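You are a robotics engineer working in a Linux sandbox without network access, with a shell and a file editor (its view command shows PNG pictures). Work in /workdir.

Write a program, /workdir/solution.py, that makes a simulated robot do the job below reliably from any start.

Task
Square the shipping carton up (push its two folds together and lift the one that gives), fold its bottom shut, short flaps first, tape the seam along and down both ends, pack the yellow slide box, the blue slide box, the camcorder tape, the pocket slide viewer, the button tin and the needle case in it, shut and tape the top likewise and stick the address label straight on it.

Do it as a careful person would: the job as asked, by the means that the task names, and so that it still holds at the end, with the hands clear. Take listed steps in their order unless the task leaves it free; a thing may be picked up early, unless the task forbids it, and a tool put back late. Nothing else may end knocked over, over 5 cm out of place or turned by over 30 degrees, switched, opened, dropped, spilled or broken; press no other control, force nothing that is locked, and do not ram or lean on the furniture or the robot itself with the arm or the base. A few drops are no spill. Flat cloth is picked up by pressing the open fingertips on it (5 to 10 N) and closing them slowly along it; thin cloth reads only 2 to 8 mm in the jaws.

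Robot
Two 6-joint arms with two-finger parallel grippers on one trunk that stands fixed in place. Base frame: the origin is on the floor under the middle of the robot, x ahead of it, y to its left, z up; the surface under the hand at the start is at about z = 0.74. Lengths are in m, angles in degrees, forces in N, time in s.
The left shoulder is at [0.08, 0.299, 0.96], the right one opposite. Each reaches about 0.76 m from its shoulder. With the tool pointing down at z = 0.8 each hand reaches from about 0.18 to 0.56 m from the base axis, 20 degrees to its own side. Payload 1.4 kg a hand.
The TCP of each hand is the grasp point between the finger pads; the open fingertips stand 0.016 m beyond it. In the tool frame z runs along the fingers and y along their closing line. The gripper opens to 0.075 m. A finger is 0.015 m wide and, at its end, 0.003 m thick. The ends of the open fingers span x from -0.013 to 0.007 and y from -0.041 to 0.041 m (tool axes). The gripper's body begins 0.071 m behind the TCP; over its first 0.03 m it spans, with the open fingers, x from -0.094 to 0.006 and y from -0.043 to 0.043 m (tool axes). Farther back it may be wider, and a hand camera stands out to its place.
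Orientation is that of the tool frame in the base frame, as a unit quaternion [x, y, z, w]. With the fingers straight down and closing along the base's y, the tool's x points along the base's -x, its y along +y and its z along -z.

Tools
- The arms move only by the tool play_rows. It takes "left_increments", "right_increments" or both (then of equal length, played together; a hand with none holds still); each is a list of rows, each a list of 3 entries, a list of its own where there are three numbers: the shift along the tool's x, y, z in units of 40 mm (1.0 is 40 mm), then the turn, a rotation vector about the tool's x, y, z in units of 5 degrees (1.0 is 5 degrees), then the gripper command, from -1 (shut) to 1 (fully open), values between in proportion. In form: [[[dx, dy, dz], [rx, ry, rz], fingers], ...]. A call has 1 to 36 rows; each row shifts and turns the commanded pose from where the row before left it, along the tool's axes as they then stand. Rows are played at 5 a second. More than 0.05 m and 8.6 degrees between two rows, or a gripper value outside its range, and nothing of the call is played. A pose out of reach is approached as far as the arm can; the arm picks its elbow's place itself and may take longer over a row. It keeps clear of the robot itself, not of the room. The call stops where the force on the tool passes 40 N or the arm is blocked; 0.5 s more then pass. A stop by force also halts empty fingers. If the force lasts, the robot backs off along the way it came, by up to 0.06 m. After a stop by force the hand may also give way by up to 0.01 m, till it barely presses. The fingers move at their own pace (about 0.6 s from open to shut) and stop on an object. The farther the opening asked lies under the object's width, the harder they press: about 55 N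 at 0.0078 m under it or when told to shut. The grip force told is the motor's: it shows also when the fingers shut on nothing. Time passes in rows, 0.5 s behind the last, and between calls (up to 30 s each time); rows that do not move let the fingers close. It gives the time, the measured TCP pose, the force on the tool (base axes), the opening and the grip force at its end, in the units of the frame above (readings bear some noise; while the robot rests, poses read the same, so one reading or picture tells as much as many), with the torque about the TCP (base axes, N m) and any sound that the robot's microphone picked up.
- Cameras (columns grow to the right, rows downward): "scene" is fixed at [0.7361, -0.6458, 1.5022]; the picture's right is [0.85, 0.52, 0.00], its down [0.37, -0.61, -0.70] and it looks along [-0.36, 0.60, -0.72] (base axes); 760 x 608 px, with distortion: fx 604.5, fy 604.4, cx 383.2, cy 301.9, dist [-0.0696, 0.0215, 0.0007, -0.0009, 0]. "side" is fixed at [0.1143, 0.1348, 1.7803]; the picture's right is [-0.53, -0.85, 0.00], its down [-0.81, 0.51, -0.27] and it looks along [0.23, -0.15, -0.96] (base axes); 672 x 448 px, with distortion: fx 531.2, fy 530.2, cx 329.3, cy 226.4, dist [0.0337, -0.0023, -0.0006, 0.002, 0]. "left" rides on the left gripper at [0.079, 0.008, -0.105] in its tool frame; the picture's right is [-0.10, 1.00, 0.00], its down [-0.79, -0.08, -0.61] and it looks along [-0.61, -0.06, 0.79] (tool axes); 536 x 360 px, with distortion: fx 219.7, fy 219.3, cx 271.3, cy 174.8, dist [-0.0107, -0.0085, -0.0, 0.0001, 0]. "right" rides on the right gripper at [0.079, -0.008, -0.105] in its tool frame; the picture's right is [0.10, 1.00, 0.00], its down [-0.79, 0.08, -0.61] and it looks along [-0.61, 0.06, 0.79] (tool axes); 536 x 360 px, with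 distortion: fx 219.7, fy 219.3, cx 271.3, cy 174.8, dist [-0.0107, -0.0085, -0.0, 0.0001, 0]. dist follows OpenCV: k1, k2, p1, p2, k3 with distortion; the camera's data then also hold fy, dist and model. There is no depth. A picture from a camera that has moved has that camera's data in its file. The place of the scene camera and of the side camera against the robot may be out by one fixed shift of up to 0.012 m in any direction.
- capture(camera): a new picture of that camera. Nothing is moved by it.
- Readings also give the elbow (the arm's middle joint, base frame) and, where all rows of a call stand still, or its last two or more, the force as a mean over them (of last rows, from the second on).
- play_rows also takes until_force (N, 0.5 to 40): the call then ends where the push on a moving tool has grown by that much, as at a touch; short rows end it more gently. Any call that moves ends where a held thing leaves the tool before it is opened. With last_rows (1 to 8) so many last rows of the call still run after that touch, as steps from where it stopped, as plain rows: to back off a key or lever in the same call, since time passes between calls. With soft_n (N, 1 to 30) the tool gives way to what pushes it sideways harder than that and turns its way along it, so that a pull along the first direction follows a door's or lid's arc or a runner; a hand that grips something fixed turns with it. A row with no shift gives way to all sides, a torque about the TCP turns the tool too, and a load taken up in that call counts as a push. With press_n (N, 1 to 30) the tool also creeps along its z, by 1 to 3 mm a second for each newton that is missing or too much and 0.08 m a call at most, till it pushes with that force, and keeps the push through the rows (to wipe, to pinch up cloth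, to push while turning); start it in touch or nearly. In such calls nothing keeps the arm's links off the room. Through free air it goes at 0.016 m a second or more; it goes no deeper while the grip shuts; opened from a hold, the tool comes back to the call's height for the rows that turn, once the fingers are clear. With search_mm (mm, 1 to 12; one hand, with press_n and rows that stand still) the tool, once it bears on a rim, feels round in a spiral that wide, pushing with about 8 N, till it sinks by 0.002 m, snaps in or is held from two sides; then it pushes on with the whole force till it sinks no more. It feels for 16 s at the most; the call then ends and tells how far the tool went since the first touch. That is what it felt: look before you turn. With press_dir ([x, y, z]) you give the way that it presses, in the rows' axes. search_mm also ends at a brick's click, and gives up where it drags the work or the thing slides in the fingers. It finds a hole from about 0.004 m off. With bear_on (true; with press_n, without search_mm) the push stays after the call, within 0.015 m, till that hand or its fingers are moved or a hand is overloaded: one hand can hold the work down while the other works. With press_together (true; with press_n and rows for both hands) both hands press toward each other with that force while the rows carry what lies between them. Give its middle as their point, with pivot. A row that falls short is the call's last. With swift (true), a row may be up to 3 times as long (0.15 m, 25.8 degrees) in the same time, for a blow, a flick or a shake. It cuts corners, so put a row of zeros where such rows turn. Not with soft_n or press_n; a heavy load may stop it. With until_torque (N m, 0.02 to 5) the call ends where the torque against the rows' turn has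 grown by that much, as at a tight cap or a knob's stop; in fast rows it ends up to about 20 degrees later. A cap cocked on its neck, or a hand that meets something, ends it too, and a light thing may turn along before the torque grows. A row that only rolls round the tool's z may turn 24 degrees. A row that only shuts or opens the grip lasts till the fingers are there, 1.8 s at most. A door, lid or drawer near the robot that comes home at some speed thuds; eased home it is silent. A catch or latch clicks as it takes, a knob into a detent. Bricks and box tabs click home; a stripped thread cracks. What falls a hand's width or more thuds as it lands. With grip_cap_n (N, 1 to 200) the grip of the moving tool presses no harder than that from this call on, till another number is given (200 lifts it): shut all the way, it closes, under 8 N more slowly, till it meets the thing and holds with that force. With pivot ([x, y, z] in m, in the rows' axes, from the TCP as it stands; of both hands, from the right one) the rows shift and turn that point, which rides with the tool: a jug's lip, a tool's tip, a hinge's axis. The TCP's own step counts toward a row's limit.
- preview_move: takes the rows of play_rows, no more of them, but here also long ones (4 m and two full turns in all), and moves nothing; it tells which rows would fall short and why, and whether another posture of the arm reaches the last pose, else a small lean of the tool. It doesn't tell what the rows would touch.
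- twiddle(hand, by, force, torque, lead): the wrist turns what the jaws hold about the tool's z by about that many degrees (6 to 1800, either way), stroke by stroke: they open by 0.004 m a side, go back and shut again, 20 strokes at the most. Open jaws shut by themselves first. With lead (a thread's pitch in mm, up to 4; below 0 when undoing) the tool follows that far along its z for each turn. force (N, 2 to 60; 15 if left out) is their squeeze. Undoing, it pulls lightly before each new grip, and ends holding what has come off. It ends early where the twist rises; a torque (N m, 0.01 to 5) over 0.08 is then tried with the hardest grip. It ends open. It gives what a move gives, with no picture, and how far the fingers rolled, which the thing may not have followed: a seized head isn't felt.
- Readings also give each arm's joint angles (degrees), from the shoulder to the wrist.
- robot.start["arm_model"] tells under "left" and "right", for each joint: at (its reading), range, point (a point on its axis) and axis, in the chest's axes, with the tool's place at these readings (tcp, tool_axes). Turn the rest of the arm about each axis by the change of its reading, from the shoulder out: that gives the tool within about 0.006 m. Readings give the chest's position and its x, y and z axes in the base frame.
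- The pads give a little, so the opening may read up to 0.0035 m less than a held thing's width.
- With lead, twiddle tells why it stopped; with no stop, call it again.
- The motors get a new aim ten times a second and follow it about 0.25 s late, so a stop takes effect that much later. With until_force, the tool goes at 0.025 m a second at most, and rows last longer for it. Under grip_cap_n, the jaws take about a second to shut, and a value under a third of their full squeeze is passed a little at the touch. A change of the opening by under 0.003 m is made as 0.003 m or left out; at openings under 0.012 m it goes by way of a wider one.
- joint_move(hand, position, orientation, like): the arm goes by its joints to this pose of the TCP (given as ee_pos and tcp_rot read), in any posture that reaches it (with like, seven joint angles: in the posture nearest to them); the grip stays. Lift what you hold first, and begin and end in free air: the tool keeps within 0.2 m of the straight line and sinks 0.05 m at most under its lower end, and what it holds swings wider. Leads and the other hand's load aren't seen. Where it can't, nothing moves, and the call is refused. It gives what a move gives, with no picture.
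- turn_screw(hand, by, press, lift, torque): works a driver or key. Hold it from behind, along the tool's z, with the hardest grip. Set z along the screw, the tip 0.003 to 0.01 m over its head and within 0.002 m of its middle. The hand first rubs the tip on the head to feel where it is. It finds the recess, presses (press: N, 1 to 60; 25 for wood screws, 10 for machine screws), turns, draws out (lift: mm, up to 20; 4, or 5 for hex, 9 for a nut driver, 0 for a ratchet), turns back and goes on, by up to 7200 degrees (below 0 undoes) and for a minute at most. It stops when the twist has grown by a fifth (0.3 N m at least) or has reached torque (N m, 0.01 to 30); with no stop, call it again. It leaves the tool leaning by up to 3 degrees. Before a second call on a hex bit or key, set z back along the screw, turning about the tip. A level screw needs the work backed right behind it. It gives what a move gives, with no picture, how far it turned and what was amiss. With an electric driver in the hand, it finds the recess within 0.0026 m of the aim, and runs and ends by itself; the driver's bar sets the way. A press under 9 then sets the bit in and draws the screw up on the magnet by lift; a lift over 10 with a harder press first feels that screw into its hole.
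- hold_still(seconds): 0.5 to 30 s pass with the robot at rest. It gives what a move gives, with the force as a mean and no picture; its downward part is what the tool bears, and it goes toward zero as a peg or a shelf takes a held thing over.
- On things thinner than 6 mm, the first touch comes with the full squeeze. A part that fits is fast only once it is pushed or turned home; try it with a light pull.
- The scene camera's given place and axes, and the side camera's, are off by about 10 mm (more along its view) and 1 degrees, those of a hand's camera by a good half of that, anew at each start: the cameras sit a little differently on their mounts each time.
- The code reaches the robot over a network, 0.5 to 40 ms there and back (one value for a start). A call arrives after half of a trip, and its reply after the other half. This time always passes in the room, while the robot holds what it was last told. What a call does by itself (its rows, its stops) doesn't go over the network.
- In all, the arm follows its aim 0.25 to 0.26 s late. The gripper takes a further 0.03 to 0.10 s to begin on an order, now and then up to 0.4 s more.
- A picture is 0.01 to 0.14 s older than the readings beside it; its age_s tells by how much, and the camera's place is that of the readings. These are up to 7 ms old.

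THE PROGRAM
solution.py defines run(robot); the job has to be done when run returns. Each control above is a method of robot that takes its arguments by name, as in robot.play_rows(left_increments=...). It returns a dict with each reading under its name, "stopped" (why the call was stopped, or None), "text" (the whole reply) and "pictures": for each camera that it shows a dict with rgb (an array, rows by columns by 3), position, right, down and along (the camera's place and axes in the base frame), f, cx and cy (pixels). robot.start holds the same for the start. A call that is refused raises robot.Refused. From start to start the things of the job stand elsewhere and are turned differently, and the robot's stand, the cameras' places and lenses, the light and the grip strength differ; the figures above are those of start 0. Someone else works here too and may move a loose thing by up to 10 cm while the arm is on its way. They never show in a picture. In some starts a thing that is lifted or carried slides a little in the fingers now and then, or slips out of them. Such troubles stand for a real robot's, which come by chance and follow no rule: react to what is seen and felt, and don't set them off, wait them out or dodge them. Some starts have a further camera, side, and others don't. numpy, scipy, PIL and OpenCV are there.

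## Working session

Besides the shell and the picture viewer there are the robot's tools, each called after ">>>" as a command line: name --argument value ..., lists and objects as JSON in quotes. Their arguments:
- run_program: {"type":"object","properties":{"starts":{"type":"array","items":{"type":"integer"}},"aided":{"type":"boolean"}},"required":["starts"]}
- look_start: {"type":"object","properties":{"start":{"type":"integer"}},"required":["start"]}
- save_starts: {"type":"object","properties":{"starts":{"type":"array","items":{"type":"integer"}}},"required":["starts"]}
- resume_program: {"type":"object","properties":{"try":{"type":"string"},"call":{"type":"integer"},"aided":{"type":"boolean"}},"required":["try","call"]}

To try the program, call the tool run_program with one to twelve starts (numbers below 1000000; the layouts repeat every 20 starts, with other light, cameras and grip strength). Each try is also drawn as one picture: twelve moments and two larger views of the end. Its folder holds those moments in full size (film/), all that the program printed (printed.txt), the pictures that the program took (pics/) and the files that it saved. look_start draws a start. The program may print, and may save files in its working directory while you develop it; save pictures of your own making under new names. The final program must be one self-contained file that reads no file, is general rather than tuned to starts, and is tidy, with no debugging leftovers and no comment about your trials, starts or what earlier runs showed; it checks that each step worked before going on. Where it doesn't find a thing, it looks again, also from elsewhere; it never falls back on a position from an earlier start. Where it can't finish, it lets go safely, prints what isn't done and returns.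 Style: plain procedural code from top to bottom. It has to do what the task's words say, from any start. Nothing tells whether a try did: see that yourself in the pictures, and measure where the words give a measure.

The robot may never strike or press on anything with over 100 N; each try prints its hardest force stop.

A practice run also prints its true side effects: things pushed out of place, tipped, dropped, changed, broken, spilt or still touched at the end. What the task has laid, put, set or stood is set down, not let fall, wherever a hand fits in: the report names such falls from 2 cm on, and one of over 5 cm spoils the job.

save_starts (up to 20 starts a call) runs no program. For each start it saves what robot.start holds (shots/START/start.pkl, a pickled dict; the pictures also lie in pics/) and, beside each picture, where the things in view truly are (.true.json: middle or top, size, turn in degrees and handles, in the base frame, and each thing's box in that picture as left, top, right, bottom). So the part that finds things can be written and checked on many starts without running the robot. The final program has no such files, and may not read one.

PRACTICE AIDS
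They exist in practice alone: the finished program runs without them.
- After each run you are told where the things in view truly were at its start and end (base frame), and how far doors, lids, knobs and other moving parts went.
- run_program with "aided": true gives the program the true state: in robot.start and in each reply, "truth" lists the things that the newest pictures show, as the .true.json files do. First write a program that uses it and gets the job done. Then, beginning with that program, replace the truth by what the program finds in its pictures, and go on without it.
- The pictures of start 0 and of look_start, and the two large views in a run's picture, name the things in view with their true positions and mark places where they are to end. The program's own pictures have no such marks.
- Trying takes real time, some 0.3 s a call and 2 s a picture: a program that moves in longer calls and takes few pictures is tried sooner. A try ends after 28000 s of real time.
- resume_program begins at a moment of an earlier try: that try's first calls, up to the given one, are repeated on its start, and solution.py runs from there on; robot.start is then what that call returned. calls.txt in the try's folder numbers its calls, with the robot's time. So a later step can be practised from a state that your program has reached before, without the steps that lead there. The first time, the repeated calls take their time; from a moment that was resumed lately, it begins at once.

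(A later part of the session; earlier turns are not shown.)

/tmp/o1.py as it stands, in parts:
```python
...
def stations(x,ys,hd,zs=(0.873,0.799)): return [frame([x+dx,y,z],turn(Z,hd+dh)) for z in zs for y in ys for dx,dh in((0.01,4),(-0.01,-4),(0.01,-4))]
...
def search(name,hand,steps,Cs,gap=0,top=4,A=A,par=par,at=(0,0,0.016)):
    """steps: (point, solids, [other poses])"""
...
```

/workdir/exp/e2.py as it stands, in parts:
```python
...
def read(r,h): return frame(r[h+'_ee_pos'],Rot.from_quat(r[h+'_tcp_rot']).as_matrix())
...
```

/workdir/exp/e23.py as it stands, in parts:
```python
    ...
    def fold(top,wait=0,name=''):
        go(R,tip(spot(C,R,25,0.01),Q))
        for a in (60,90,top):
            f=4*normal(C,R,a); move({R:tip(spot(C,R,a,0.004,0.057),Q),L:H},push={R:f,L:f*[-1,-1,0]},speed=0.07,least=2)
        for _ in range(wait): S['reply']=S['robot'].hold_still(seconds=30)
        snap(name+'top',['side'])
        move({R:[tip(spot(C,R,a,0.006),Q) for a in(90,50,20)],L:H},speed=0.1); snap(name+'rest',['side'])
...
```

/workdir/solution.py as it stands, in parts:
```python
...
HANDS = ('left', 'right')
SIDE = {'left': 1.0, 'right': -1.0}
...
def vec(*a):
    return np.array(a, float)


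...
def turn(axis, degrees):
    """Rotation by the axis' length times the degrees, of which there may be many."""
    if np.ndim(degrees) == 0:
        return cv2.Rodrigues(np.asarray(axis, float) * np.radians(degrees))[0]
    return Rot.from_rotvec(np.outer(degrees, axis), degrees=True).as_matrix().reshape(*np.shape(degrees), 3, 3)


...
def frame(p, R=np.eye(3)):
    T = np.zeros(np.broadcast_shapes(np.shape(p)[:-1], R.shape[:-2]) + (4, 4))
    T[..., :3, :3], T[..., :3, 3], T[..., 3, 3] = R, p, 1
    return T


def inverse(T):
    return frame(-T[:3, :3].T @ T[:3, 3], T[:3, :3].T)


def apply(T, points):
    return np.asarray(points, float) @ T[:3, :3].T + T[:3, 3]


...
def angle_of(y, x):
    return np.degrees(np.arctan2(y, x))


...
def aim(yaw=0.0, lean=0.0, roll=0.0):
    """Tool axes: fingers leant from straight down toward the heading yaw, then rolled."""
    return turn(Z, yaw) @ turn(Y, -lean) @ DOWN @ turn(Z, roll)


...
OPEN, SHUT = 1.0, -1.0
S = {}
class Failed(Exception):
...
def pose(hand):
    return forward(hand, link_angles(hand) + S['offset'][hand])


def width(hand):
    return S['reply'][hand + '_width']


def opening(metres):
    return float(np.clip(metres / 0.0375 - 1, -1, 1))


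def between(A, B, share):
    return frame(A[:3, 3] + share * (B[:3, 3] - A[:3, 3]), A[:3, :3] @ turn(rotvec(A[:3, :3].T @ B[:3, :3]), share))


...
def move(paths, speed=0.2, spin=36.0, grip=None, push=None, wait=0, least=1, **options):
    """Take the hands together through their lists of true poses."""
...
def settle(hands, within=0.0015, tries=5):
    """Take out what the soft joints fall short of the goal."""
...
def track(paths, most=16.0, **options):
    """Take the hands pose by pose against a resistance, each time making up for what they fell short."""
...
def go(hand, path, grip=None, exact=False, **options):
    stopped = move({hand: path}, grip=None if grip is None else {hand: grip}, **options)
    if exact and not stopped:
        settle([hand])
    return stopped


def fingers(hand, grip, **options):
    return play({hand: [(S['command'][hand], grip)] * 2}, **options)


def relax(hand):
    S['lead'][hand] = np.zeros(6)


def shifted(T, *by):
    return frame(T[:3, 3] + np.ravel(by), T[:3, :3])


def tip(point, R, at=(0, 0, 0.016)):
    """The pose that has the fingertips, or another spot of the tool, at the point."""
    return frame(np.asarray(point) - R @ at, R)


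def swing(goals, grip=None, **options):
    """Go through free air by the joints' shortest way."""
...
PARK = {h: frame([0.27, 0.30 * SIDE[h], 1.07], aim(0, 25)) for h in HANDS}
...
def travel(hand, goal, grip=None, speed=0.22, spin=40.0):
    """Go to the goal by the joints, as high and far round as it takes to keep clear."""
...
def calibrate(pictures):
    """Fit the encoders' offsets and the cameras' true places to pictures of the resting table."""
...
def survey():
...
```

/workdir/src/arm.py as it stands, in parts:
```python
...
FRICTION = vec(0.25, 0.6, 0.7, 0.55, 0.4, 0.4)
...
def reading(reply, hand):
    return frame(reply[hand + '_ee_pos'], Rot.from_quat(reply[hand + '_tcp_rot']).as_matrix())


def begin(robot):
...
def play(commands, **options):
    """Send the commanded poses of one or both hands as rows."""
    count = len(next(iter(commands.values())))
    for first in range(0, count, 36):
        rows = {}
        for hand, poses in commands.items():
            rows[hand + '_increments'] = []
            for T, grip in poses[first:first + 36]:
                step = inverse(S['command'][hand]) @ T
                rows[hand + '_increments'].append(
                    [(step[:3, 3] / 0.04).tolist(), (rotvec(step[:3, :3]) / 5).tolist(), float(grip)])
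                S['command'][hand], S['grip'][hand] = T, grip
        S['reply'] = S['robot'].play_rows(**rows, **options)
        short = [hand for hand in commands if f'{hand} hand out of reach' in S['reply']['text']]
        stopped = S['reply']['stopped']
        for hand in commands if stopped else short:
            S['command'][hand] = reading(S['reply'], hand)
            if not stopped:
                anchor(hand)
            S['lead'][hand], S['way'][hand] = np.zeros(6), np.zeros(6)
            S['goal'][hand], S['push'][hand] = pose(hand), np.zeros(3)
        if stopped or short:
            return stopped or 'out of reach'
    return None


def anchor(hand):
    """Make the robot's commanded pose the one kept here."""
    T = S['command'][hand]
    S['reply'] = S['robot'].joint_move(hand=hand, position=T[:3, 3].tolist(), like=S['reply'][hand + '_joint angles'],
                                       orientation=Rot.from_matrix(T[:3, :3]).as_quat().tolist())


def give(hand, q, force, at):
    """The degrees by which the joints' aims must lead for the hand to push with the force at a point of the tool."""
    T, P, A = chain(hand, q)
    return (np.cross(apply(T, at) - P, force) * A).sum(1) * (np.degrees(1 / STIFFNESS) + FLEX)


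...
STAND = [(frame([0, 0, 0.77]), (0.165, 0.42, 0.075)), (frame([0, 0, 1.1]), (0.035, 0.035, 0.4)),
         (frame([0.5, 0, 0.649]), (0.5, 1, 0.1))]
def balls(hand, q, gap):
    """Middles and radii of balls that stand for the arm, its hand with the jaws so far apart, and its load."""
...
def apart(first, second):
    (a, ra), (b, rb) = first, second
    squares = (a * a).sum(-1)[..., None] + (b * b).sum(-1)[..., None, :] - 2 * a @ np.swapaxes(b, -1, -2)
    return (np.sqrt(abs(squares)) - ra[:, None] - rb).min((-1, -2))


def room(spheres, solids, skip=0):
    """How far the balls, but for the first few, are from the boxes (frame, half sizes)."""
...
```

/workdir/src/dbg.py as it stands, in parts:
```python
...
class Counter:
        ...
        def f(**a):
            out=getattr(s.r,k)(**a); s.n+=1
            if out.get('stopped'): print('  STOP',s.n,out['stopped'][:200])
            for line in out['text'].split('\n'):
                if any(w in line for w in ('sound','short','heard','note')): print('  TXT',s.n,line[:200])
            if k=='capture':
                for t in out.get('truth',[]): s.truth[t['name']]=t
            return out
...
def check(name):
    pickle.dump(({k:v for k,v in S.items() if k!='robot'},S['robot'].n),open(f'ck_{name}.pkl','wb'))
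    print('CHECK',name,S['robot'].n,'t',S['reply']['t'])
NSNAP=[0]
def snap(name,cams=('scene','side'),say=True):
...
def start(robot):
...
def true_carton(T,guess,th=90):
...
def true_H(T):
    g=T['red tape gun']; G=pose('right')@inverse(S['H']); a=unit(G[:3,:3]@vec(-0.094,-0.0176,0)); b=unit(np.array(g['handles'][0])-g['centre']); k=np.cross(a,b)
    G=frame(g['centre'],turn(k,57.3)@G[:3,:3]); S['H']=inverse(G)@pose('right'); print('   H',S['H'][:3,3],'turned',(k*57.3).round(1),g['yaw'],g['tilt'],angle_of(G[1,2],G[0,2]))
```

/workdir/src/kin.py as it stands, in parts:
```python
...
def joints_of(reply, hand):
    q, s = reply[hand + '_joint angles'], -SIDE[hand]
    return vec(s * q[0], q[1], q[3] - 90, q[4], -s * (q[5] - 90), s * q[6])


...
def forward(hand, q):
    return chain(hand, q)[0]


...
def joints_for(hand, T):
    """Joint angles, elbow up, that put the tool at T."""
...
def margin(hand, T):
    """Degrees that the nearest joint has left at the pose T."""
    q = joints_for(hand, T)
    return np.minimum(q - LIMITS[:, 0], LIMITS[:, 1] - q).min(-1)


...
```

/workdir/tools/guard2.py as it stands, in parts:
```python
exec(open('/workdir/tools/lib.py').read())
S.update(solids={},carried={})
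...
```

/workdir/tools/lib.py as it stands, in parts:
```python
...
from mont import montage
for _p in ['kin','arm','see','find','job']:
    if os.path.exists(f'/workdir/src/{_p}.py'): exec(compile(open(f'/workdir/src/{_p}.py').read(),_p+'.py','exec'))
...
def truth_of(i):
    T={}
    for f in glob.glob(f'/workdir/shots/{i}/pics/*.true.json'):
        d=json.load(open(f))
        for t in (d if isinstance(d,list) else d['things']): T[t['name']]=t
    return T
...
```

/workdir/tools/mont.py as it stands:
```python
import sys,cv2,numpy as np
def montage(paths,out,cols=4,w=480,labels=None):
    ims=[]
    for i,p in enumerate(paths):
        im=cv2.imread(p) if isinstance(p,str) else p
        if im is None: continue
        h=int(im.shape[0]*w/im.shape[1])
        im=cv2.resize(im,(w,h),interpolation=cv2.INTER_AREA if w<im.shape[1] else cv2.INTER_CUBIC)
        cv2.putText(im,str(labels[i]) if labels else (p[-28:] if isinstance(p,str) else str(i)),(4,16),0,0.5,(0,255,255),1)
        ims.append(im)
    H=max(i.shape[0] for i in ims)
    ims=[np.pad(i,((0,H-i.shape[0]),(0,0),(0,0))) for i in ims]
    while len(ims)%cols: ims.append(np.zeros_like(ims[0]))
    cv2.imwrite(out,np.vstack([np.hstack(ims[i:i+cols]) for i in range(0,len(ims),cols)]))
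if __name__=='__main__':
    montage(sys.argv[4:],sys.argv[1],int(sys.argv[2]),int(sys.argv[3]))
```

```bash
cd /workdir && cat > src/model.py <<'EOF'


# ---------------------------------------------------------------- the things of the job

BOARD = 0.749
TIP = vec(0, 0, 0.016)

# The carton's frame is in its middle, with x along the seam and z toward the flaps in hand.
LONG, WIDE, HIGH, FLAP = 0.11, 0.075, 0.048, 0.075
HINGES = {'left': frame([-LONG, 0, 0.044], turn(Z, -90)), 'right': frame([LONG, 0, 0.044], turn(Z, 90)),
          'front': frame([0, -WIDE, HIGH]), 'back': frame([0, WIDE, HIGH], turn(Z, 180))}
ON_FLAPS, ON_SIDE, ON_BOTTOM = BOARD + 0.124, BOARD + 0.077, BOARD + 0.05
LYING = np.array([-Y, Z, -X]).T

# The gun's frame has x from the handle to the nose and z out of its upper side.
ROLLER = vec(0.141, -0.050, 0)
TURNING_GRIP = frame([-0.045, -0.0176, 0], aim(0, 0))
TAPING_GRIP = frame([-0.041, -0.0176, 0], aim(0, 0, 180))
GUN_BALLS = np.array([(x, -0.0176, 0, 0.02) for x in (-0.138, -0.105, -0.075)]
                     + [(0.038, 0.01, 0, 0.053), (0.12, -0.035, 0, 0.032)])

# Sizes of the goods in the order of packing, each with its place: row, the hand's lean, and what it is laid on.
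GOODS = {'pocket slide viewer': ((0.056, 0.060, 0.034), 1, 36, None),
         'button tin': ((0.054, 0.054, 0.026), -1, 36, None),
         'yellow slide box': ((0.075, 0.054, 0.030), 1, 8, None),
         'blue slide box': ((0.075, 0.054, 0.030), -1, 8, None),
         'camcorder tape': ((0.075, 0.053, 0.018), 0.6, 8, 'yellow slide box'),
         'needle case': ((0.080, 0.030, 0.020), -1, 8, 'blue slide box')}


def flap(name, angle=0):
    """Frame of a flap folded in by the angle: x along its crease, y out of its inner face."""
    return S['carton'] @ HINGES[name] @ frame([0, 0, 0], turn(X, -angle))


def heading(T):
    return angle_of(T[1, 0], T[0, 0])


def placed(x, y, z, yaw):
    return frame([x, y, z], turn(Z, yaw))
EOF
cat > src/job.py <<'EOF'


# ---------------------------------------------------------------- small moves

def require(fact, trouble):
    if not fact:
        raise Failed(trouble)


def drawn_back(T, by):
    return T @ frame([0, 0, -by])


def height(hand):
    return apply(pose(hand), S['contact'][hand])[2]


def set_carton(C, reach=HIGH + FLAP):
    S['carton'] = C
    S['solids']['carton'] = (C @ frame([0, 0, (reach - HIGH - FLAP) / 2]), (LONG, WIDE, (reach + HIGH + FLAP) / 2))


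def take_flap(hand, before, hold):
    S['contact'][hand] = np.zeros(3)
    travel(hand, before, opening(0.04))
    go(hand, hold, speed=0.08, exact=True)
    fingers(hand, SHUT)
    note('take')  #D
    require(0.0008 < width(hand) < 0.008, 'the hand did not get hold of a flap')


def let_go(hand, *way, gap=0.03):
    fingers(hand, opening(gap))
    relax(hand)
    go(hand, list(way) or drawn_back(S['goal'][hand], 0.06), speed=0.12)


# ---------------------------------------------------------------- squaring the carton up

def lift_fold(flat):
    """Pin the lower wall by the strip of its flap that shows, push the right fold toward it and lift that fold."""
    S['contact'] = {'left': vec(0.006, 0.003, 0.016), 'right': vec(0, -0.0375, 0.016)}
    floor = dict.fromkeys(HANDS, BOARD)

    def pin(x, z):
        return flat @ tip([x, -0.015, floor['left'] + z], turn(X, -25) @ aim(0, -8), S['contact']['left'])

    def pad(y, z, lean):
        return flat @ tip([0.112, y, floor['right'] + z], turn(X, lean) @ aim(), S['contact']['right'])

    travel('left', pin(0.136, 0.05), SHUT)
    travel('right', pad(-0.266, 0.07, 8), OPEN)
    move({'left': pin(0.134, 0.012), 'right': pad(-0.266, 0.012, 8)}, speed=0.08)
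    settle(HANDS)
    move({'left': pin(0.134, -0.001), 'right': pad(-0.266, -0.001, 8)}, speed=0.03, push=dict.fromkeys(HANDS, -5 * Z))
    floor = {hand: height(hand) for hand in HANDS}
    print('floor', floor)  #D
    move({'left': pin(0.130, 0.0075), 'right': pad(-0.264, 0.005, 11)}, speed=0.03)
    settle(HANDS, 0.001)
    move({'left': pin(0.116, 0.0065), 'right': pad(-0.259, 0.003, 17)}, speed=0.02)
    note('edge')  #D
    go('left', pin(0.115, 0.003), speed=0.02, push={'left': [-1, 0, -16]}, least=5)
    note('pin', 'left', 'right', 'scene')  #D
    arc = [(a, -0.107 - 0.147 * np.cos(np.radians(a)), 0.147 * np.sin(np.radians(a)) - 0.003)
           for a in (2, 6, 12, 20, 30, 40, 50, 58)]
    for a, y, z in arc:
        move({'left': S['goal']['left'], 'right': pad(y, z, min(28, 15 + a))}, speed=0.05, least=3,
             push={'left': [-1, -5, -16], 'right': [0, 5 if a < 3 else 7, 0]})
    note('lifted', 'scene')  #D
    move({'left': S['goal']['left'], 'right': [pad(y - 0.006, z, 28) for _, y, z in arc[:2:-1]]}, speed=0.06,
         push={'left': [0, 0, -16]})
    go('left', pin(0.115, 0.003), least=3)
    for hand in HANDS:
        relax(hand)
    move({'left': [pin(0.125, 0.02), pin(0.125, 0.09)], 'right': [pad(-0.27, 0.06, 20), pad(-0.28, 0.11, 10)]}, speed=0.1)


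def push_folds(flat):
    """Push the two folds together and past square, so that the creases keep the tube open."""
    S['contact'] = dict.fromkeys(HANDS, TIP)

    def both(a, slack=0.0):
        share = 1 if slack else np.clip((a - 25) / 60, 0, 1)
        x, y = 0.07 * share, -0.09 * share
        c, s = 2 * WIDE * np.cos(np.radians(a)), 2 * WIDE * np.sin(np.radians(a))
        leans = 50 if slack else np.interp(a, [40, 120], [10, 50]), np.interp(a, [15, 60], [8, 0])
        return {'left': flat @ tip([x, y + 0.116 + slack / 2, BOARD + 0.0015], turn(X, -leans[0]) @ aim(0, 8 * share)),
                'right': flat @ tip([x, y - 0.118 - c - slack, BOARD - 0.015 + s], turn(X, leans[1]) @ aim(0, 15 * share))}

    beside = {hand: shifted(both(15)[hand], 0, 0.008 * SIDE[hand], 0.001) for hand in HANDS}
    move({hand: shifted(beside[hand], 0, 0, 0.08) for hand in HANDS}, grip=dict.fromkeys(HANDS, SHUT))
    settle(HANDS, 0.002)
    move(beside, speed=0.08)
    note('beside', 'scene')  #D
    for a in (25, 35, 50, 65, 85, 105, 125):
        move(both(a), speed=0.07, push={'left': [0, -3, -2], 'right': [0, 3, -a / 50]}, least=3)
    S['reply'] = S['robot'].hold_still(seconds=8)
    note('over', 'scene')  #D
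    move({hand: [both(a, 0.004)[hand] for a in range(125, 60, -10)] for hand in HANDS}, speed=0.06)
    for hand in HANDS:
        relax(hand)
    move({'left': [shifted(S['goal']['left'], 0, 0.015, 0.03), shifted(S['goal']['left'], 0, 0.03, 0.16)],
          'right': shifted(S['goal']['right'], 0, -0.1, 0.06)}, speed=0.15)
    return flat @ frame([0.07, -0.11, ON_SIDE], LYING)


def stand_up(goal):
    """Take the lying carton by its upper flap and stand it on its far end."""
    C = S['carton']
    C = C @ frame(turn(Z, S['skew']) @ (WIDE * Y) - WIDE * Y)
    hold, edge = frame([0.01, WIDE, 0.105], aim(0, 45)), apply(C, [0, -WIDE, BOARD - goal[2, 3]])

    def tipped(a):
        return frame(edge, turn(C[:3, 0], -a)) @ frame(-edge) @ C

    first = frame((C @ hold)[:3, 3], (tipped(26) @ hold)[:3, :3])
    S['contact']['left'] = np.zeros(3)
    S['solids']['carton'] = (C @ frame([-0.02, 0, 0]), (0.13, WIDE, 0.11))
    travel('right', PARK['right'])
    travel('left', shifted(first, C[:3, :3] @ vec(-0.025, 0, 0.04)), opening(0.07))
    go('left', first, speed=0.06)
    go('left', tipped(26) @ hold, opening(0.008), speed=0.08)
    fingers('left', SHUT)
    note('tipped', 'scene', 'left')  #D
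    require(0.0008 < width('left') < 0.008, 'the hand did not get hold of the lying carton')
    go('left', [shifted(tipped(60), 0.6 * (goal[2, 3] - BOARD) * C[:3, 2] + 0.01 * Z) @ hold,
                shifted(goal, 0, 0, 0.02) @ hold], speed=0.1, spin=30, exact=True)
    go('left', shifted(goal, 0, 0, -0.001) @ hold, speed=0.03)
    let_go('left')
    set_carton(goal @ frame(WIDE * Y - turn(Z, S['skew']) @ (WIDE * Y)))


def turn_over():
    """Pinch the carton's ends near its front wall, so that it swings onto its back as it is lifted."""
    C = S['carton']
    S['contact'] = dict.fromkeys(HANDS, TIP)

    def pinch(T, out=0.0):
        return {h: T @ tip([-SIDE[h] * (0.116 + out), 0, 0], aim(90 - 60 * SIDE[h], 40, -30 * SIDE[h])) for h in HANDS}

    def carry(T, force=7, **options):
        move(pinch(T), push={h: force * SIDE[h] * T[:3, 0] for h in HANDS}, **options)

    axle = C @ frame([0, -0.052, -0.012])
    down = placed(0.39, S['bay'], ON_SIDE + 0.052, -85)
    for hand in HANDS:
        travel(hand, shifted(pinch(axle, 0.035)[hand], 0, 0, 0.02), SHUT)
    move(pinch(axle, 0.01), speed=0.08)
    settle(HANDS, 0.002)
    carry(axle, least=4)
    note('pinched', 'scene')  #D
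    carry(shifted(between(axle, down, 0.3), -0.01, 0, 0.065), speed=0.08)
    note('hung', 'scene')  #D
    carry(shifted(down, -0.02, 0, 0.04), speed=0.08)
    carry(shifted(down, 0, 0, -0.002), speed=0.05)
    note('laid', 'scene')  #D
    carry(down, 0, least=3)
    move({h: [pinch(down, 0.03)[h], shifted(pinch(down, 0.05)[h], 0, 0, 0.06)] for h in HANDS}, speed=0.1)
    set_carton(down @ frame([0, 0, -0.052], turn(X, 90)) @ frame([0, 0, -0.012]))


# ---------------------------------------------------------------- folding the flaps

def fold_short(hand, R, along):
    """Fold the short flap on the hand's side well in, while the other hand holds the front flap."""
    mate = HANDS[hand == 'left']
    S['contact'][hand] = TIP

    def on(a, out=0.004):
        point = [np.interp(a, [40, 110], [along, along / 2]), -out, 0.057]
        return tip(apply(flap(hand, a), point), S['carton'][:3, :3] @ R)

    travel(hand, shifted(on(0, 0.045), 0, 0, 0.01), SHUT)
    go(hand, on(0, 0.025), speed=0.08, exact=True)
    for a in (0, 15, 35, 60, 85, 105):
        force = min(5.5, 2.5 + a / 5) * flap(hand, a)[:3, 1]
        move({hand: on(a), mate: S['goal'][mate]}, push={hand: force, mate: force * [-1, -1, 0]}, speed=0.07, least=2)
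        note(f'{hand}{a}', 'scene')  #D
    S['reply'] = S['robot'].hold_still(seconds=3)
    move({hand: [on(85, 0.006), on(55, 0.008), shifted(on(40, 0.01), 0, 0, 0.045)], mate: S['goal'][mate]}, speed=0.1)


def end_of(name, a):
    """The left hand's hold on the end of a long flap."""
    way = 1 if name == 'front' else -1
    return flap(name, a) @ frame([-0.092 * way, 0, 0.052], aim(90 - 90 * way, 55))


def fold_flaps(level, bay):
    near, far = placed(0.34, S['bay'], level, -62), placed(0.43, bay, level, -46)
    hold = frame([-0.05, 0, 0.057], aim(0, 45))
    front = shifted(flap('front'), S['carton'][:3, :3] @ (WIDE * Y - turn(Z, S['skew']) @ (WIDE * Y)))
    take_flap('left', drawn_back(front @ hold, 0.06), front @ hold)
    set_carton(near)
    go('left', flap('front') @ hold, speed=0.06)
    find_carton({}, 'right')
    fold_short('right', aim(90, 10), -0.043)
    find_carton({'right': 58}, 'right')
    hold = flap('front', -5) @ frame([0.085, 0, 0.048], aim(180, 10))
    beside = shifted(hold, S['carton'][:3, :3] @ vec(0.06, 0, 0.015))
    take_flap('right', beside, hold)
    let_go('left')
    fold_short('left', aim(-10, 40, -15), 0.03)
    find_carton({'left': 58, 'right': 58}, 'left')
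    take_flap('left', drawn_back(end_of('front', 0), 0.06), end_of('front', 0))
    let_go('right', beside)
    mark('shorts')  #D

    # The right hand lies along both short flaps, or the long ones would jam on their edges.
    def iron(z):
        return S['carton'] @ tip([-0.058, 0.017, z], aim(180, 40, 180), [-0.007, 0, 0.016])

    find_carton({'left': 58, 'right': 58}, 'right')
    S['contact']['right'] = vec(-0.05, 0, -0.027)
    travel('right', iron(0.135), SHUT)
    go('right', iron(0.088), speed=0.08, exact=True)
    go('right', iron(0.042), push={'right': -4 * Z}, speed=0.05)
    note('iron', 'scene', 'left')  #D
    go('left', [end_of('front', a) for a in (14, 28, 46)], push={'left': -3 * Z}, spin=25)
    note('half', 'scene')  #D
    relax('right')
    go('right', [iron(0.075), S['carton'] @ tip([-0.04, 0.02, 0.15], aim(155, 45, 160))], speed=0.1)
    set_carton(far)
    go('left', end_of('front', 46), push={'left': -2 * Z}, speed=0.06)
    note('moved', 'scene')  #D

    def on_front(a, out=0.004):
        return tip(apply(flap('front', a), [0.02, -out, 0.052]), S['carton'][:3, :3] @ aim(90, 40))

    S['contact']['right'] = TIP
    travel('right', on_front(42, 0.05))
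    find_carton({'left': 88, 'right': 88, 'front': 42}, 'right')
    go('right', on_front(42, 0.012), speed=0.08)
    track({'left': [end_of('front', a) for a in (46, 58, 68)], 'right': [on_front(a) for a in (46, 58, 68)]})
    note('front68', 'scene')  #D
    let_go('left', gap=0.022)
    track({'right': [on_front(80), on_front(90)]})
    relax('right')
    go('right', on_front(90, 0.002), push={'right': -17 * Z})
    find_carton({'left': 90, 'right': 90, 'front': 90}, 'left')
    take_flap('left', drawn_back(end_of('back', 0), 0.06), end_of('back', 0))
    go('left', [end_of('back', a) for a in (14, 28, 46)], push={'left': -3 * Z}, spin=25)
    track({'left': [end_of('back', a) for a in (58, 70, 70)]}, most=8)
    note('back70', 'scene')  #D
    relax('left')
    go('left', end_of('back', 40))
    let_go('left', gap=0.025)
    S['contact']['left'] = TIP
    set_carton(S['carton'], 0.1)
    travel('left', on_seam(0.13, 0.016), OPEN)
    track({'left': [on_seam(z, y) for z, y in ((0.095, 0.016), (0.075, 0.01), (0.06, 0.004), (0.048, 0), (0.048, 0))]})
    go('right', on_front(90), least=3)
    relax('left')
    go('left', on_seam(0.049), push={'left': -20 * Z})
    go('right', shifted(on_front(90), 0, 0, 0.06), speed=0.08)


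def on_seam(z, y=0.0):
    """The open left hand with a finger over each long flap."""
    return S['carton'] @ tip([-0.075, y, z], aim(0, 20))


# ---------------------------------------------------------------- taping

def take_gun(hold):
    G = find_gun()
    travel('right', shifted(G @ hold, 0, 0, 0.08), opening(0.056))
    G = find_gun('right')
    del S['solids']['gun']
    go('right', shifted(G @ hold, 0, 0, 0.012), speed=0.08, exact=True)
    go('right', G @ hold, speed=0.03)
    fingers('right', SHUT)
    require(0.016 < width('right') < 0.026, 'the hand did not get hold of the tape gun')
    hold_gun(hold)
    go('right', shifted(G @ hold, 0, 0, 0.04), speed=0.08)
    return G


def hold_gun(hold):
    S['gun hold'] = hold
    S['load']['right'] = 5 * Z, apply(inverse(hold), [0.02, 0, 0])
    S['contact']['right'] = apply(inverse(hold), ROLLER)
    S['carried']['right'] = np.c_[apply(inverse(hold), GUN_BALLS[:, :3]), GUN_BALLS[:, 3]]


def lay_gun(G):
    hold = G @ S['gun hold']
    go('right', [shifted(hold, 0, 0, 0.04), shifted(hold, 0, 0, 0.01)], speed=0.1)
    S['load']['right'] = np.zeros(3), np.zeros(3)
    go('right', hold, speed=0.03)
    del S['carried']['right']
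    let_go('right', shifted(hold, 0, 0, 0.08), gap=0.05)
    S['gun'] = G
    S['solids']['gun'] = G, (0.154, 0.063, 0.029)


def shift_gun(goal):
    """Move the gun over the table, turning it where it lay at first, clear of the label."""
    G = take_gun(TURNING_GRIP)
    aside = S['gun aside']
    go('right', placed(aside[0, 3], S['gun home'][1, 3], G[2, 3] + 0.04, heading(aside)) @ TURNING_GRIP, speed=0.12)
    lay_gun(goal)


def tape_seam():
    """One strip: up the right end, along the seam and down the left end, where the blade cuts it."""
    def gun(x, z, dip):
        R = turn(Y, dip) @ turn(X, 90)
        return S['carton'] @ frame(vec(x, 0, z) - R @ ROLLER, R) @ S['gun hold']

    def roll(steps, force):
        for step in steps:
            track({'right': gun(*step)}, push={'right': S['carton'][:3, :3] @ force}, speed=0.06, most=6)
            rolled(step)  #D

    shut = dict.fromkeys(HINGES, 90)
    set_carton(S['carton'], HIGH)
    G = take_gun(TAPING_GRIP)
    go('right', shifted(G @ TAPING_GRIP, 0, 0, 0.15), speed=0.12)
    swing({'right': gun(0.19, 0.04, 105)}, speed=0.15, spin=30)
    find_gun_in_hand()
    find_carton(shut, 'left', 'right')
    go('right', gun(0.138, 0, 106), speed=0.08, exact=True)
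    mark('gun')  #D
    roll([(0.124, z, 108) for z in (-0.002, 0.008, 0.02, 0.032, 0.042)], -6 * X)
    roll([(0.123, 0.052, 108)], -2 * X)
    roll([(0.119, 0.064, 105), (0.112, 0.066, 105)], 0 * X)
    roll([(x, 0.062, 100) for x in (0.108, 0.098, 0.088, 0.072, 0.055, 0.035)], -5 * Z)
    note('cells', 'scene')  #D

    # The tape now keeps the flaps shut, and the left hand holds the carton from beside the seam.
    edge = S['carton'] @ tip([-0.06, 0.052, 0.05], aim(-50, 48, -40))
    go('left', on_seam(0.05), least=3)
    go('left', [on_seam(0.075), shifted(edge, 0, 0, 0.025)], SHUT, speed=0.1, exact=True)
    go('left', edge, push={'left': -4 * Z}, speed=0.05)
    go('left', edge, push={'left': -18 * Z}, least=4)
    note('edge', 'scene')  #D
    roll([(x, 0.062, np.interp(x, [-0.06, 0.035], [35, 100])) for x in np.arange(0.02, -0.112, -0.016)], -5 * Z)
    roll([(-0.117, 0.064, 35), (-0.127, 0.056, 35), (-0.128, 0.047, 35)], 0 * X)
    roll([(-0.124, z, 33) for z in (0.044, 0.034, 0.022, 0.01, 0.002)], 6 * X)
    note('wall2', 'scene')  #D
    roll([(-0.124, 0.002, dip) for dip in (42, 50, 58)], 6 * X)
    relax('right')
    go('right', gun(-0.15, 0.004, 40), speed=0.06)
    go('left', edge, least=4)
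    go('left', shifted(edge, 0, 0, 0.04), speed=0.1)
    mark('taped')  #D
    travel('left', PARK['left'], OPEN)
    go('right', [gun(-0.15, 0.1, 40), gun(0.02, 0.1, 90), gun(0.19, 0.1, 105)], speed=0.15)
    swing({'right': shifted(S['gun aside'] @ S['gun hold'], 0, 0, 0.15)}, speed=0.15, spin=30)
    find_gun_in_hand()
    lay_gun(S['gun aside'])
    find_carton(shut, 'right')
EOF
cat >> src/dbg.py <<'EOF'
def note(name,*cams):
    if cams: snap(name,cams)
    else: print(name)
    print('     ',*[f"{h[0]} {apply(pose(h),S['contact'][h])} e{((apply(pose(h),S['contact'][h])-apply(S['goal'][h],S['contact'][h]))*1000).round().astype(int)} f{force(h).round().astype(int)} w{width(h)*1000:.1f}" for h in HANDS])
def mark(name): check(name+('%d'%(S['carton'][2,3]<0.85)))
def rolled(step):
    C=S['carton']; print('   roll',np.round(step,3),(apply(inverse(C)@pose('right'),S['contact']['right'])*1000).round(),(C[:3,:3].T@force('right')).round(1))
EOF
cat > src/aid.py <<'EOF'
def sight(name,cams,**kw):
    cams=['scene',*cams]+(['side'] if 'side' in S['fixed'] else [])
    T=snap(name,cams); pickle.dump({k:S.get(k) for k in('carton','skew','gun','gun hold','free')}|kw,open(f'prior_{NSNAP[0]-1:02d}.pkl','wb')); return T
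def find_flat(*cams):
    T=sight('flat',cams); c=T.get('shipping carton') or S['truth0']['shipping carton']
    return placed(*c['centre'][:2],0,c['yaw']+90)
def find_carton(folds,*cams):
    T=sight('carton',cams,folds=folds); F=frame([0,0,0],turn(X,180*S['turned']))
    C,th=true_carton(T,S['carton']@F,90+S['skew']); C=C@F
    print('    moved',((C[:3,3]-S['carton'][:3,3])*1000).round(),round(heading(C)-heading(S['carton']),1))
    set_carton(frame([*C[:2,3],S['carton'][2,3]],turn(Z,heading(C)-heading(S['carton']))@S['carton'][:3,:3]),HIGH+FLAP*np.cos(np.radians(min(folds.get(n,0) for n in HINGES))))
    S['skew']=0 if S['turned'] else th-90
def find_gun(*cams):
    g=sight('gun',cams).get('red tape gun')
    if g: print('    gun',g['centre'],g['yaw'],g['tilt'],'was',S['gun'][:3,3]); S['gun']=placed(*g['centre'][:2],0.778,g['yaw'])
    S['solids']['gun']=S['gun'],(0.154,0.063,0.029)
    return S['gun']
def find_gun_in_hand():
    T=sight('inhand',['right']); S['H']=S['gun hold']
    if 'red tape gun' in T: true_H(T); hold_gun(S['H'])
EOF
sed -i "s/\['kin','arm','see','find','job','dbg'\]/['kin','arm','see','model','find','job','dbg','aid']/" tools/mk.py
sed -i "s/\['kin','arm','see','find','job'\]/['kin','arm','see','model','find','job']/" tools/lib.py
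sed -i '/^ROLLER=/d' src/dbg.py
cat > exp/j1.py <<'EOF'
def s_cal():
    pics=survey(); pickle.dump((pics,S['mount']),open('survey.pkl','wb')); print(calibrate(pics))
def s_open():
    flat=find_flat(); cx,cy=flat[:2,3]; S['turned']=0; S['skew']=-15
    S['gun']=S['gun home']=placed(cx+0.041,cy-0.357,0.778,5); S['solids']['gun']=S['gun'],(0.154,0.063,0.029)
    S['solids']['feeder']=(frame([cx+0.125,cy-0.5,0.785]),(0.078,0.05,0.04)); S['solids']['wall']=(frame([0.3,cy+0.65,1]),(1,0.1,1))
    S['bay']=float(np.clip(-0.065,cy-0.225,cy-0.015)); y=S['bay']-0.315
    S['gun aside']=placed(0.255,y,0.778,angle_of(y+0.255,0.2)+98)
    lift_fold(flat)
def s_tube():
    set_carton(push_folds(find_flat('left','right'))); find_carton({},'left','right')
def s_stood():
    stand_up(placed(0.35,max(S['bay'],S['gun home'][1,3]+0.24),ON_FLAPS,-62))
def s_aside():
    shift_gun(S['gun aside']); find_carton({},'left','right')
def s_folded(): fold_flaps(ON_FLAPS,S['bay']-0.01)
def s_taped(): tape_seam()
def s_lying(): turn_over(); S['turned']=1; find_carton({},'left','right')
def s_upright(): stand_up(placed(0.335,S['bay'],ON_BOTTOM,-60)); find_carton({},'left')
def run(robot):
    st=start(robot); names=[n[2:] for n in globals() if n.startswith('s_')]
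    for k in('solids','carried'): S.setdefault(k,{})
    for n in names[names.index(st)+1 if st else 0:names.index(LAST)+1]:
        globals()['s_'+n](); check(n)
EOF
cat > tools/mk.py <<'EOF'
import sys,pickle,base64,zlib,os,glob
parts=[p for p in ['kin','arm','see','model','find','job','dbg','aid'] if os.path.exists(f'src/{p}.py')]
s=''.join(open(f'src/{p}.py').read() for p in parts)
s+=f"LAST={os.environ.get('LAST')!r}\n"
if len(sys.argv)>2:
    d=glob.glob(f'runs/{sys.argv[2]}*')[0]
    raw=open(f'{d}/ck_{sys.argv[3]}.pkl','rb').read(); st,n=pickle.loads(raw)
    st['reply']={k:v for k,v in st['reply'].items() if k!='pictures'}
    s+=f"STATE={base64.b64encode(zlib.compress(pickle.dumps((st,n))))!r}\nSTAGE={sys.argv[3]!r}\n"; print('resume',d,n)
else: s+="STATE=None\n"
s+=open(sys.argv[1]).read()
open('solution.py','w').write(s); compile(s,'solution.py','exec')
EOF
LAST=folded python3 tools/mk.py exp/j1.py 005 cal; sed -n 1,12p runs/053*/calls.txt | cut -c1-200
```

```text
resume runs/005_start14 51
1 2.0 s play_rows
2 4.7 s play_rows
3 4.8 s capture
4 7.5 s play_rows
5 7.5 s capture
6 10.6 s play_rows
7 10.6 s capture
8 12.8 s play_rows
9 12.8 s capture
10 15.3 s play_rows
11 15.3 s capture
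12 18.4 s play_rows
```

```bash
cd /workdir && cat > tools/dry.py <<'EOF'
# dry.py layout [-v]: ideal robot, reports reach and clearance by line of job.py
exec(open('/workdir/tools/lib.py').read())
import traceback,time
LOG={}
class Fake:
    Refused=Exception
    def __init__(s): s.T={h:PARK[h].copy() for h in HANDS}; s.w={h:0.075 for h in HANDS}; s.t=0; s.n=0; s.start=s.reply()
    def reply(s):
        r={'stopped':None,'text':'heard: rip snap','t':s.t,'pictures':{}}
        for h in HANDS:
            q=joints_for(h,s.T[h])-FRICTION*S.get('way',{h:0})[h]; k=-SIDE[h]
            if 'push' in S: q=q-give(h,q,S['push'][h],S['contact'][h])-give(h,q,*S['load'][h])
            T=forward(h,q)
            r.update({h+'_ee_pos':T[:3,3],h+'_tcp_rot':Rot.from_matrix(T[:3,:3]).as_quat(),h+'_width':s.w[h],h+'_joint angles':[k*q[0],q[1],0,q[2]+90,q[3],90-k*q[4],k*q[5]]})
        return r
    def hold_still(s,seconds): s.t+=seconds; return s.reply()
    def play_rows(s,**a):
        fr=[f for f in traceback.extract_stack() if f.filename=='job.py']; key=STAGE+' '+'/'.join(str(f.lineno) for f in fr); s.n+=1
        hs=[h for h in HANDS if h+'_increments' in a]
        for i in range(len(a[hs[0]+'_increments'])):
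            for h in hs:
                d,r,g=a[h+'_increments'][i]; s.T[h]=s.T[h]@frame(np.array(d)*0.04,turn(r,5)); s.w[h]=(g+1)*0.0375
            s.t+=0.2; r=s.reply(); q={h:joints_of(r,h) for h in HANDS}; B={h:balls(h,q[h],s.w[h]) for h in HANDS}
            oth=[v for k,v in S['solids'].items() if k!='carton']
            v=[min(margin(h,s.T[h]) for h in hs),apart(*B.values())*1000,min(room(B[h],STAND[:2]) for h in hs)*1000,min(room(B[h],oth) for h in hs)*1000,min(room(B[h],[S['solids']['carton']]) for h in hs)*1000 if 'carton' in S['solids'] and any(f.name in('travel','swing') for f in traceback.extract_stack()) else 999]
            LOG[key]=np.minimum(LOG.get(key,v),v)
        s.t+=0.5; return s.reply()
def note(*a): pass
mark=rolled=check=note
def require(*a): pass
TR=truth_of(int(sys.argv[1]))
def find_flat(*c): return placed(*TR['shipping carton']['centre'][:2],0,0)
def find_carton(folds,*c):
    set_carton(S['carton'],HIGH+FLAP*np.cos(np.radians(min(folds.get(n,0) for n in HINGES))))
    if folds: S['skew']=0
def find_gun(*c): S['solids']['gun']=S['gun'],(0.154,0.063,0.029); return S['gun']
def find_gun_in_hand(): pass
def find_label(*c): return placed(*TR['shipping carton']['centre'][:2],0,0)@frame([0.107,-0.5,0.824])
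def find_thing(n,*c):
    t=TR.get(n,{'centre':[0.23,TR['shipping carton']['centre'][1]+0.185,0.766],'yaw':-90}); return S['things'].get(n,placed(*t['centre'],t['yaw']))
STAGE=''
src=open('/workdir/exp/j1.py').read(); exec(src[:src.index('def run(')])
begin(Fake())
for n in [n[2:] for n in list(globals()) if n.startswith('s_')][1:]:
    STAGE=n; t=time.time()
    try: globals()['s_'+n]()
    except Failed as e: print('FAILED',n,e,[f.lineno for f in traceback.extract_tb(e.__traceback__) if f.filename=='job.py']); break
print(sys.argv[1],'t %.0f calls %d'%(S['robot'].t,S['robot'].n),'[margin arms stand things carton]')
for k,v in LOG.items():
    if '-v' in sys.argv or np.any(v<[5,15,8,0,0]): print('  ',k,v.round().astype(int))
EOF
for i in 14 8 5; do python3 tools/dry.py $i; done
```

```text
floor {'left': np.float64(0.7495282795562631), 'right': np.float64(0.7492018694229065)}
14 t 296 calls 191 [margin arms stand things carton]
   open 55 [ 33 150 133  -6 999]
   open 58 [ 34 154 133 -10 999]
   open 60 [ 35 153 138  -6 999]
   open 67 [ 34 109 142 -15 999]
   folded 215 [  4  61 191 204  21]
   folded 251 [ 24  -2 167 222 999]
   folded 252 [ 58 -10 147 121 999]
   folded 254 [ 29   5 166 229 999]
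   folded 255 [ 53  -8 201 165 999]
   taped 318/267 [41 11 57 37 58]
   taped 338/313 [ 35  15  38 272 999]
   taped 342/313 [ 26  11  30 378 999]
   lying 147 [  0 230  69  42  35]
   lying 148 [  3 206  50  94 999]
   lying 150/142 [  5 195  39  88 999]
FAILED open the left arm cannot reach a pose on its way (joints [-37.  83. -76.  75. -25. -37.]) [51]
8 t 0 calls 0 [margin arms stand things carton]
floor {'left': np.float64(0.7492950977724574), 'right': np.float64(0.7495001448307227)}
5 t 300 calls 191 [margin arms stand things carton]
   open 55 [ 32 148 145  -5 999]
   open 58 [ 32 153 146  -8 999]
   open 60 [ 33 153 150  -4 999]
   open 67 [ 37 110 154 -17 999]
   stood 120 [  1 296  46 170  28]
   stood 121 [  1 326  37 158 999]
   aside 302/288 [ 30 249  42  -1 999]
   folded 215 [  4  60 180 199  22]
   folded 251 [ 26  -1 173 224 999]
   folded 252 [ 59 -10 147 121 999]
   folded 254 [ 31   2 168 232 999]
   folded 255 [ 53  -7 201 165 999]
   taped 338/313 [ 40  14  33 198 999]
   taped 342/313 [ 28  11  27 286 999]
   lying 147 [  0 243  69  42  35]
```

```bash
cd /workdir && cat > /tmp/o2.py <<'EOF'
__name__='x'
exec(open('/tmp/o1.py').read())
box=[(frame([0,0,-0.038]),(0.112,0.077,0.087))]; ly=[(frame([0,-0.077,-0.064]),(0.112,0.087,0.077))]
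SS=stations(0.43,(-0.05,-0.125),-46,(0.873,0.93))+[frame([0.44,y,0.89],turn(Z,-85)) for y in(-0.04,-0.115)]
for h in HANDS:
    s=SIDE[h]; search(h,h,[([-s*(0.116+o),-0.052,-0.012],box+ly,[]) for o in(0,0.04)],SS,top=8)
EOF
python3 /tmp/o2.py
```

```text
left [ 30  50 -45] m23 f23 o1000 | [ 10  40 -75] m22 f22 o1000 | [ -20   50 -105] m21 f23 o1000 | [-10  50 -75] m20 f22 o1000 | [ 20  50 -45] m20 f23 o1000 | [ 10  50 -45] m20 f22 o1000 | [  0  50 -45] m21 f19 o1000 | [20 60 45] m19 f21 o1000 |
right [110  50  90] m22 f14 o1000 | [110  50 105] m19 f14 o1000 | [120  60  30] m13 f16 o1000 | [110  60  60] m16 f13 o1000 | [110  60  90] m13 f17 o1000 | [120  50 120] m12 f20 o1000 | [110  60  45] m18 f12 o1000 | [120  50  45] m12 f12 o1000 |
```

```bash
cd /workdir && cat > tools/rep.py <<'EOF'
def rep(f,*pairs):
    p=f if '/' in f else f'/workdir/src/{f}.py'; s=open(p).read()
    for a,b in zip(pairs[::2],pairs[1::2]):
        assert s.count(a)==1,(s.count(a),a); s=s.replace(a,b)
    open(p,'w').write(s)
EOF
python3 - <<'EOF'
exec(open('/workdir/tools/rep.py').read())
rep('job',"""    floor = dict.fromkeys(HANDS, BOARD)
""","""    floor = dict.fromkeys(HANDS, BOARD)
    slant = turn(X, -np.interp(flat[1, 3], [-0.1, 0.08], [48, 25])) @ aim(0, -8)
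""","turn(X, -25) @ aim(0, -8), S","slant, S",
"[0.02, -out, 0.052]","[0.05, -out, 0.052]",
"aim(90 - 60 * SIDE[h], 40, -30 * SIDE[h]))","slant[h])",
"""    def pinch(T, out""","""    slant = {'left': aim(30, 50, -45), 'right': aim(125, 58, 40)}

    def pinch(T, out""",
"""    S['contact'] = dict.fromkeys(HANDS, TIP)

    slant""","""    S['contact'] = dict.fromkeys(HANDS, TIP)
    slant""",
"""    S['contact'] = dict.fromkeys(HANDS, TIP)

    def both""","""    S['contact'] = dict.fromkeys(HANDS, TIP)
    away = vec(0.07, -np.clip(flat[1, 3], 0.08, 0.145))

    def both""","0.07 * share, -0.09 * share","away * share","frame([0.07, -0.11, ON_SIDE]","frame([away[0], away[1] - 0.02, ON_SIDE]")
EOF
for i in 14 8 5; do python3 tools/dry.py $i | grep -v -E "floor|open [56]"; done; LAST=folded python3 tools/mk.py exp/j1.py 005 cal
```

```text
14 t 296 calls 191 [margin arms stand things carton]
   folded 218 [  4  61 191 204  21]
   taped 341/316 [ 35  15  38 272 999]
   taped 345/316 [ 26  11  30 378 999]
FAILED stood the left arm cannot reach a pose on its way (joints [-55.  62. -76.  52.  -7.  45.]) [128]
8 t 64 calls 35 [margin arms stand things carton]
5 t 299 calls 191 [margin arms stand things carton]
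   aside 305/291 [ 30 249  42  -1 999]
   folded 218 [  4  60 180 199  22]
   taped 341/316 [ 40  14  33 198 999]
   taped 345/316 [ 28  11  27 286 999]
resume runs/005_start14 51
```

```bash
cd /workdir && python3 - <<'EOF'
exec(open('/workdir/tools/rep.py').read())
rep('job',"""    go('left', [shifted(tipped(60), 0.6 * (goal[2, 3] - BOARD) * C[:3, 2] + 0.01 * Z) @ hold,
                shifted(goal, 0, 0, 0.02) @ hold], speed=0.1, spin=30, exact=True)
""","""    halfway = frame([*(C[:2, 3] + goal[:2, 3]) / 2, tipped(60)[2, 3] + 0.01], tipped(60)[:3, :3])
    go('left', [halfway @ hold, shifted(goal, 0, 0, 0.02) @ hold], speed=0.1, spin=30, exact=True)
""")
EOF
for i in 8; do python3 tools/dry.py $i | grep -v -E "floor"; done; LAST=folded python3 tools/mk.py exp/j1.py 005 cal
```

```text
FAILED folded the left arm cannot reach a pose on its way (joints [-48.  55. -76.  91.   1.  -2.]) [253]
8 t 172 calls 107 [margin arms stand things carton]
   open 54 [ 23 164 111  -1 999]
   open 56 [ 24 157 108  -7 999]
   open 59 [ 26 165 108 -11 999]
   open 61 [ 30 161 116  -6 999]
   open 68 [ 20 153 120 -18 999]
   folded 204/25 [  4  74 198 163  23]
   folded 209/35 [  4 118 181 155 999]
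   folded 218 [  4  64 201 203  21]
resume runs/005_start14 51
```

>>> resume_program --try "005_start14" --call 51 --aided true

```text
start 14: the program crashed; ended at 137 s after 60 calls; force stops 0; side effects: none; picture: runs/056_start14/film.png
truly, at the start (base frame, m): shipping carton middle [0.313, 0.042, 0.751], turned -90.0 degrees; yellow slide box middle [0.533, 0.291, 0.762], turned 116.0 degrees; shipping carton inside top [0.271, 0.042, 0.827], turned -90.0 degrees; blue slide box middle [0.485, 0.381, 0.764], turned 169.0 degrees; camcorder tape middle [0.336, 0.228, 0.758], turned 0.0 degrees; pocket slide viewer middle [0.231, 0.227, 0.766], turned -90.0 degrees; button tin middle [0.268, 0.307, 0.762], turned -74.0 degrees; needle case middle [0.345, 0.374, 0.759], turned 103.0 degrees; address label middle [0.421, -0.457, 0.824], turned -90.0 degrees; shipping carton back bottom flap middle [0.227, -0.108, 0.76], turned to 0.0 degrees (shut 90.0, open 0.0); shipping carton back wall middle [0.314, -0.107, 0.76], turned to 178.0 degrees (shut 90.0, open 0.0); shipping carton front bottom flap middle [0.226, 0.042, 0.751], turned to 0.0 degrees (shut 90.0, open 0.0); packing board middle [0.343, -0.062, 0.744], turned -90.0 degrees; shipping carton left bottom flap middle [0.23, 0.077, 0.757], turned to 0.0 degrees (shut 90.0, open 0.0); shipping carton left wall middle [0.312, 0.078, 0.757], turned to 2.0 degrees (shut 90.0, open 0.0); shipping carton right bottom flap middle [0.232, -0.143, 0.753], turned to -0.0 degrees (shut 90.0, open 0.0)
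truly, at the end (base frame, m): shipping carton middle [0.329, -0.026, 0.751], turned -91.0 degrees; yellow slide box middle [0.533, 0.29, 0.762], turned 116.0 degrees; shipping carton inside top [0.287, -0.025, 0.827], turned -91.0 degrees; blue slide box middle [0.485, 0.381, 0.764], turned 169.0 degrees; camcorder tape middle [0.336, 0.228, 0.758], turned 0.0 degrees; pocket slide viewer middle [0.231, 0.227, 0.766], turned -90.0 degrees; button tin middle [0.268, 0.307, 0.762], turned -74.0 degrees; needle case middle [0.345, 0.374, 0.759], turned 103.0 degrees; address label middle [0.421, -0.457, 0.824], turned -90.0 degrees; shipping carton back wall middle [0.328, -0.176, 0.76], turned to 178.0 degrees (shut 90.0, open 0.0); shipping carton right wall middle [0.328, -0.211, 0.753], turned to 2.0 degrees (shut 90.0, open 0.0); shipping carton back bottom flap middle [0.242, -0.175, 0.76], turned to 0.0 degrees (shut 90.0, open 0.0); shipping carton right bottom flap middle [0.245, -0.21, 0.753], turned to -0.0 degrees (shut 90.0, open 0.0); shipping carton back top flap middle [0.414, -0.176, 0.76], turned to 0.1 degrees (shut 90.0, open 0.0); red tape gun middle [0.353, -0.351, 0.778], turned 7.0 degrees; packing board middle [0.343, -0.062, 0.744], turned -90.0 degrees
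truly, parts that move: shipping carton back bottom flap turns from 90 (shut) to 0 (open) degrees: 0 at the start, 0 to 0 on the way, 0 at the end; shipping carton back wall turns from 90 (shut) to 0 (open) degrees: 178 at the start, 178 to 178 on the way, 178 at the end; shipping carton front bottom flap turns from 90 (shut) to 0 (open) degrees: 0 at the start, 0 to 0 on the way, 0 at the end; shipping carton left bottom flap turns from 90 (shut) to 0 (open) degrees: 0 at the start, 0 to 0 on the way, 0 at the end; shipping carton left wall turns from 90 (shut) to 0 (open) degrees: 2 at the start, 2 to 2 on the way, 2 at the end; shipping carton right bottom flap turns from 90 (shut) to 0 (open) degrees: -0 at the start, -0 to -0 on the way, -0 at the end; shipping carton right wall turns from 90 (shut) to 0 (open) degrees: 2 at the start, 2 to 2 on the way, 2 at the end; shipping carton left top flap turns from 90 (shut) to 0 (open) degrees: 0 at the start, 0 to 0.2 on the way, 0.2 at the end
.03  0.749] e[ 1  3 -6] f[0 0 0] w0.0 r [ 0.43  -0.215  0.755] e[5 2 3] f[0 0 0] w75.2
1 pin [0.308, 0.042, 0.751] -88.0 0 ftf=0 ltf=0 btf=0 rw=2 bw=178 rtf=0
      l [0.431 0.03  0.749] e[ 3  3 -3] f[ -1  -1 -16] w0.0 r [ 0.43  -0.215  0.755] e[5 2 3] f[0 0 0] w75.2
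2 lifted None None None ftf=0 ltf=0 btf=0 rtf=0 lw=2 bw=178 rw=2
      l [0.431 0.029 0.749] e[ 3  2 -3] f[ -1  -5 -16] w0.0 r [ 0.426 -0.106  0.882] e[ 1 37 12] f[0 0 0] w75.2
CHECK open 80 t 98.1
3 flat None None None ftf=0 btf=0 ltf=0 rtf=0 rw=2 bw=178
4 beside None None None ltf=0 lw=2 ftf=0 rw=2 rbf=0 lbf=0 bw=178
      l [0.312 0.166 0.757] e[-1  0  5] f[ 0 -1 -6] w0.0 r [ 0.313 -0.23   0.775] e[ 0 -1  1] f[ 0  0 -3] w0.0
5 over None None None ltf=0 lw=2 ftf=0 lbf=0 btf=0 bw=178 fbf=0
      l [0.382 0.07  0.758] e[-1 -8  8] f[ 0  0 -2] w0.0 r [ 0.383 -0.053  0.857] e[ 0 17  0] f[ 0  0 -1] w0.0
6 carton [0.329, -0.026, 0.751] -91.0 0 ltf=0 lw=2 ftf=0 rtf=0 rw=2 lbf=0
    carton [ 0.329 -0.101  0.755] x [-0.006 -1.    -0.014] z [-1.     0.006  0.006] head -90.4 th 2 res 0.0020
    moved [-54. -43. -71.] -0.4
CHECK tube 103 t 125.8
  STOP 105 stopped in row 22 (left hand): the arm was blocked (arm near the robot's body); the commanded pose is now the measured one
  TXT 106 left hand out of reach, approached as far as the arm can: row 2 (row 2: the arm would meet the robot's body; short by 0.003 m and 1.0 degrees)
7 tipped [0.329, -0.026, 0.751] -91.0 0 bw=178 rw=2 bbf=0 rbf=0 btf=0
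      l [ 0.313 -0.186  0.914] e[ 0 -1  1] f[ 1 -1 -1] w0.0 r [ 0.277 -0.302  1.055] e[ 0 -2  0] f[-2  0  4] w0.0
Traceback (most recent call last):
  File "solution.py", line 1128, in run
    globals()['s_'+n](); check(n)
    ~~~~~~~~~~~~~~~~~^^
  File "solution.py", line 1117, in s_stood
    stand_up(placed(0.35,max(S['bay'],S['gun home'][1,3]+0.24),ON_FLAPS,-62))
    ~~~~~~~~^^^^^^^^^^^^^^^^^^^^^^^^^^^^^^^^^^^^^^^^^^^^^^^^^^^^^^^^^^^^^^^^^
  File "solution.py", line 758, in stand_up
    require(0.0008 < width('left') < 0.008, 'the hand did not get hold of the lying carton')
    ~~~~~~~^^^^^^^^^^^^^^^^^^^^^^^^^^^^^^^^^^^^^^^^^^^^^^^^^^^^^^^^^^^^^^^^^^^^^^^^^^^^^^^^^
  File "solution.py", line 638, in require
    raise Failed(trouble)
<run_path>.Failed: the hand did not get hold of the lying carton
```

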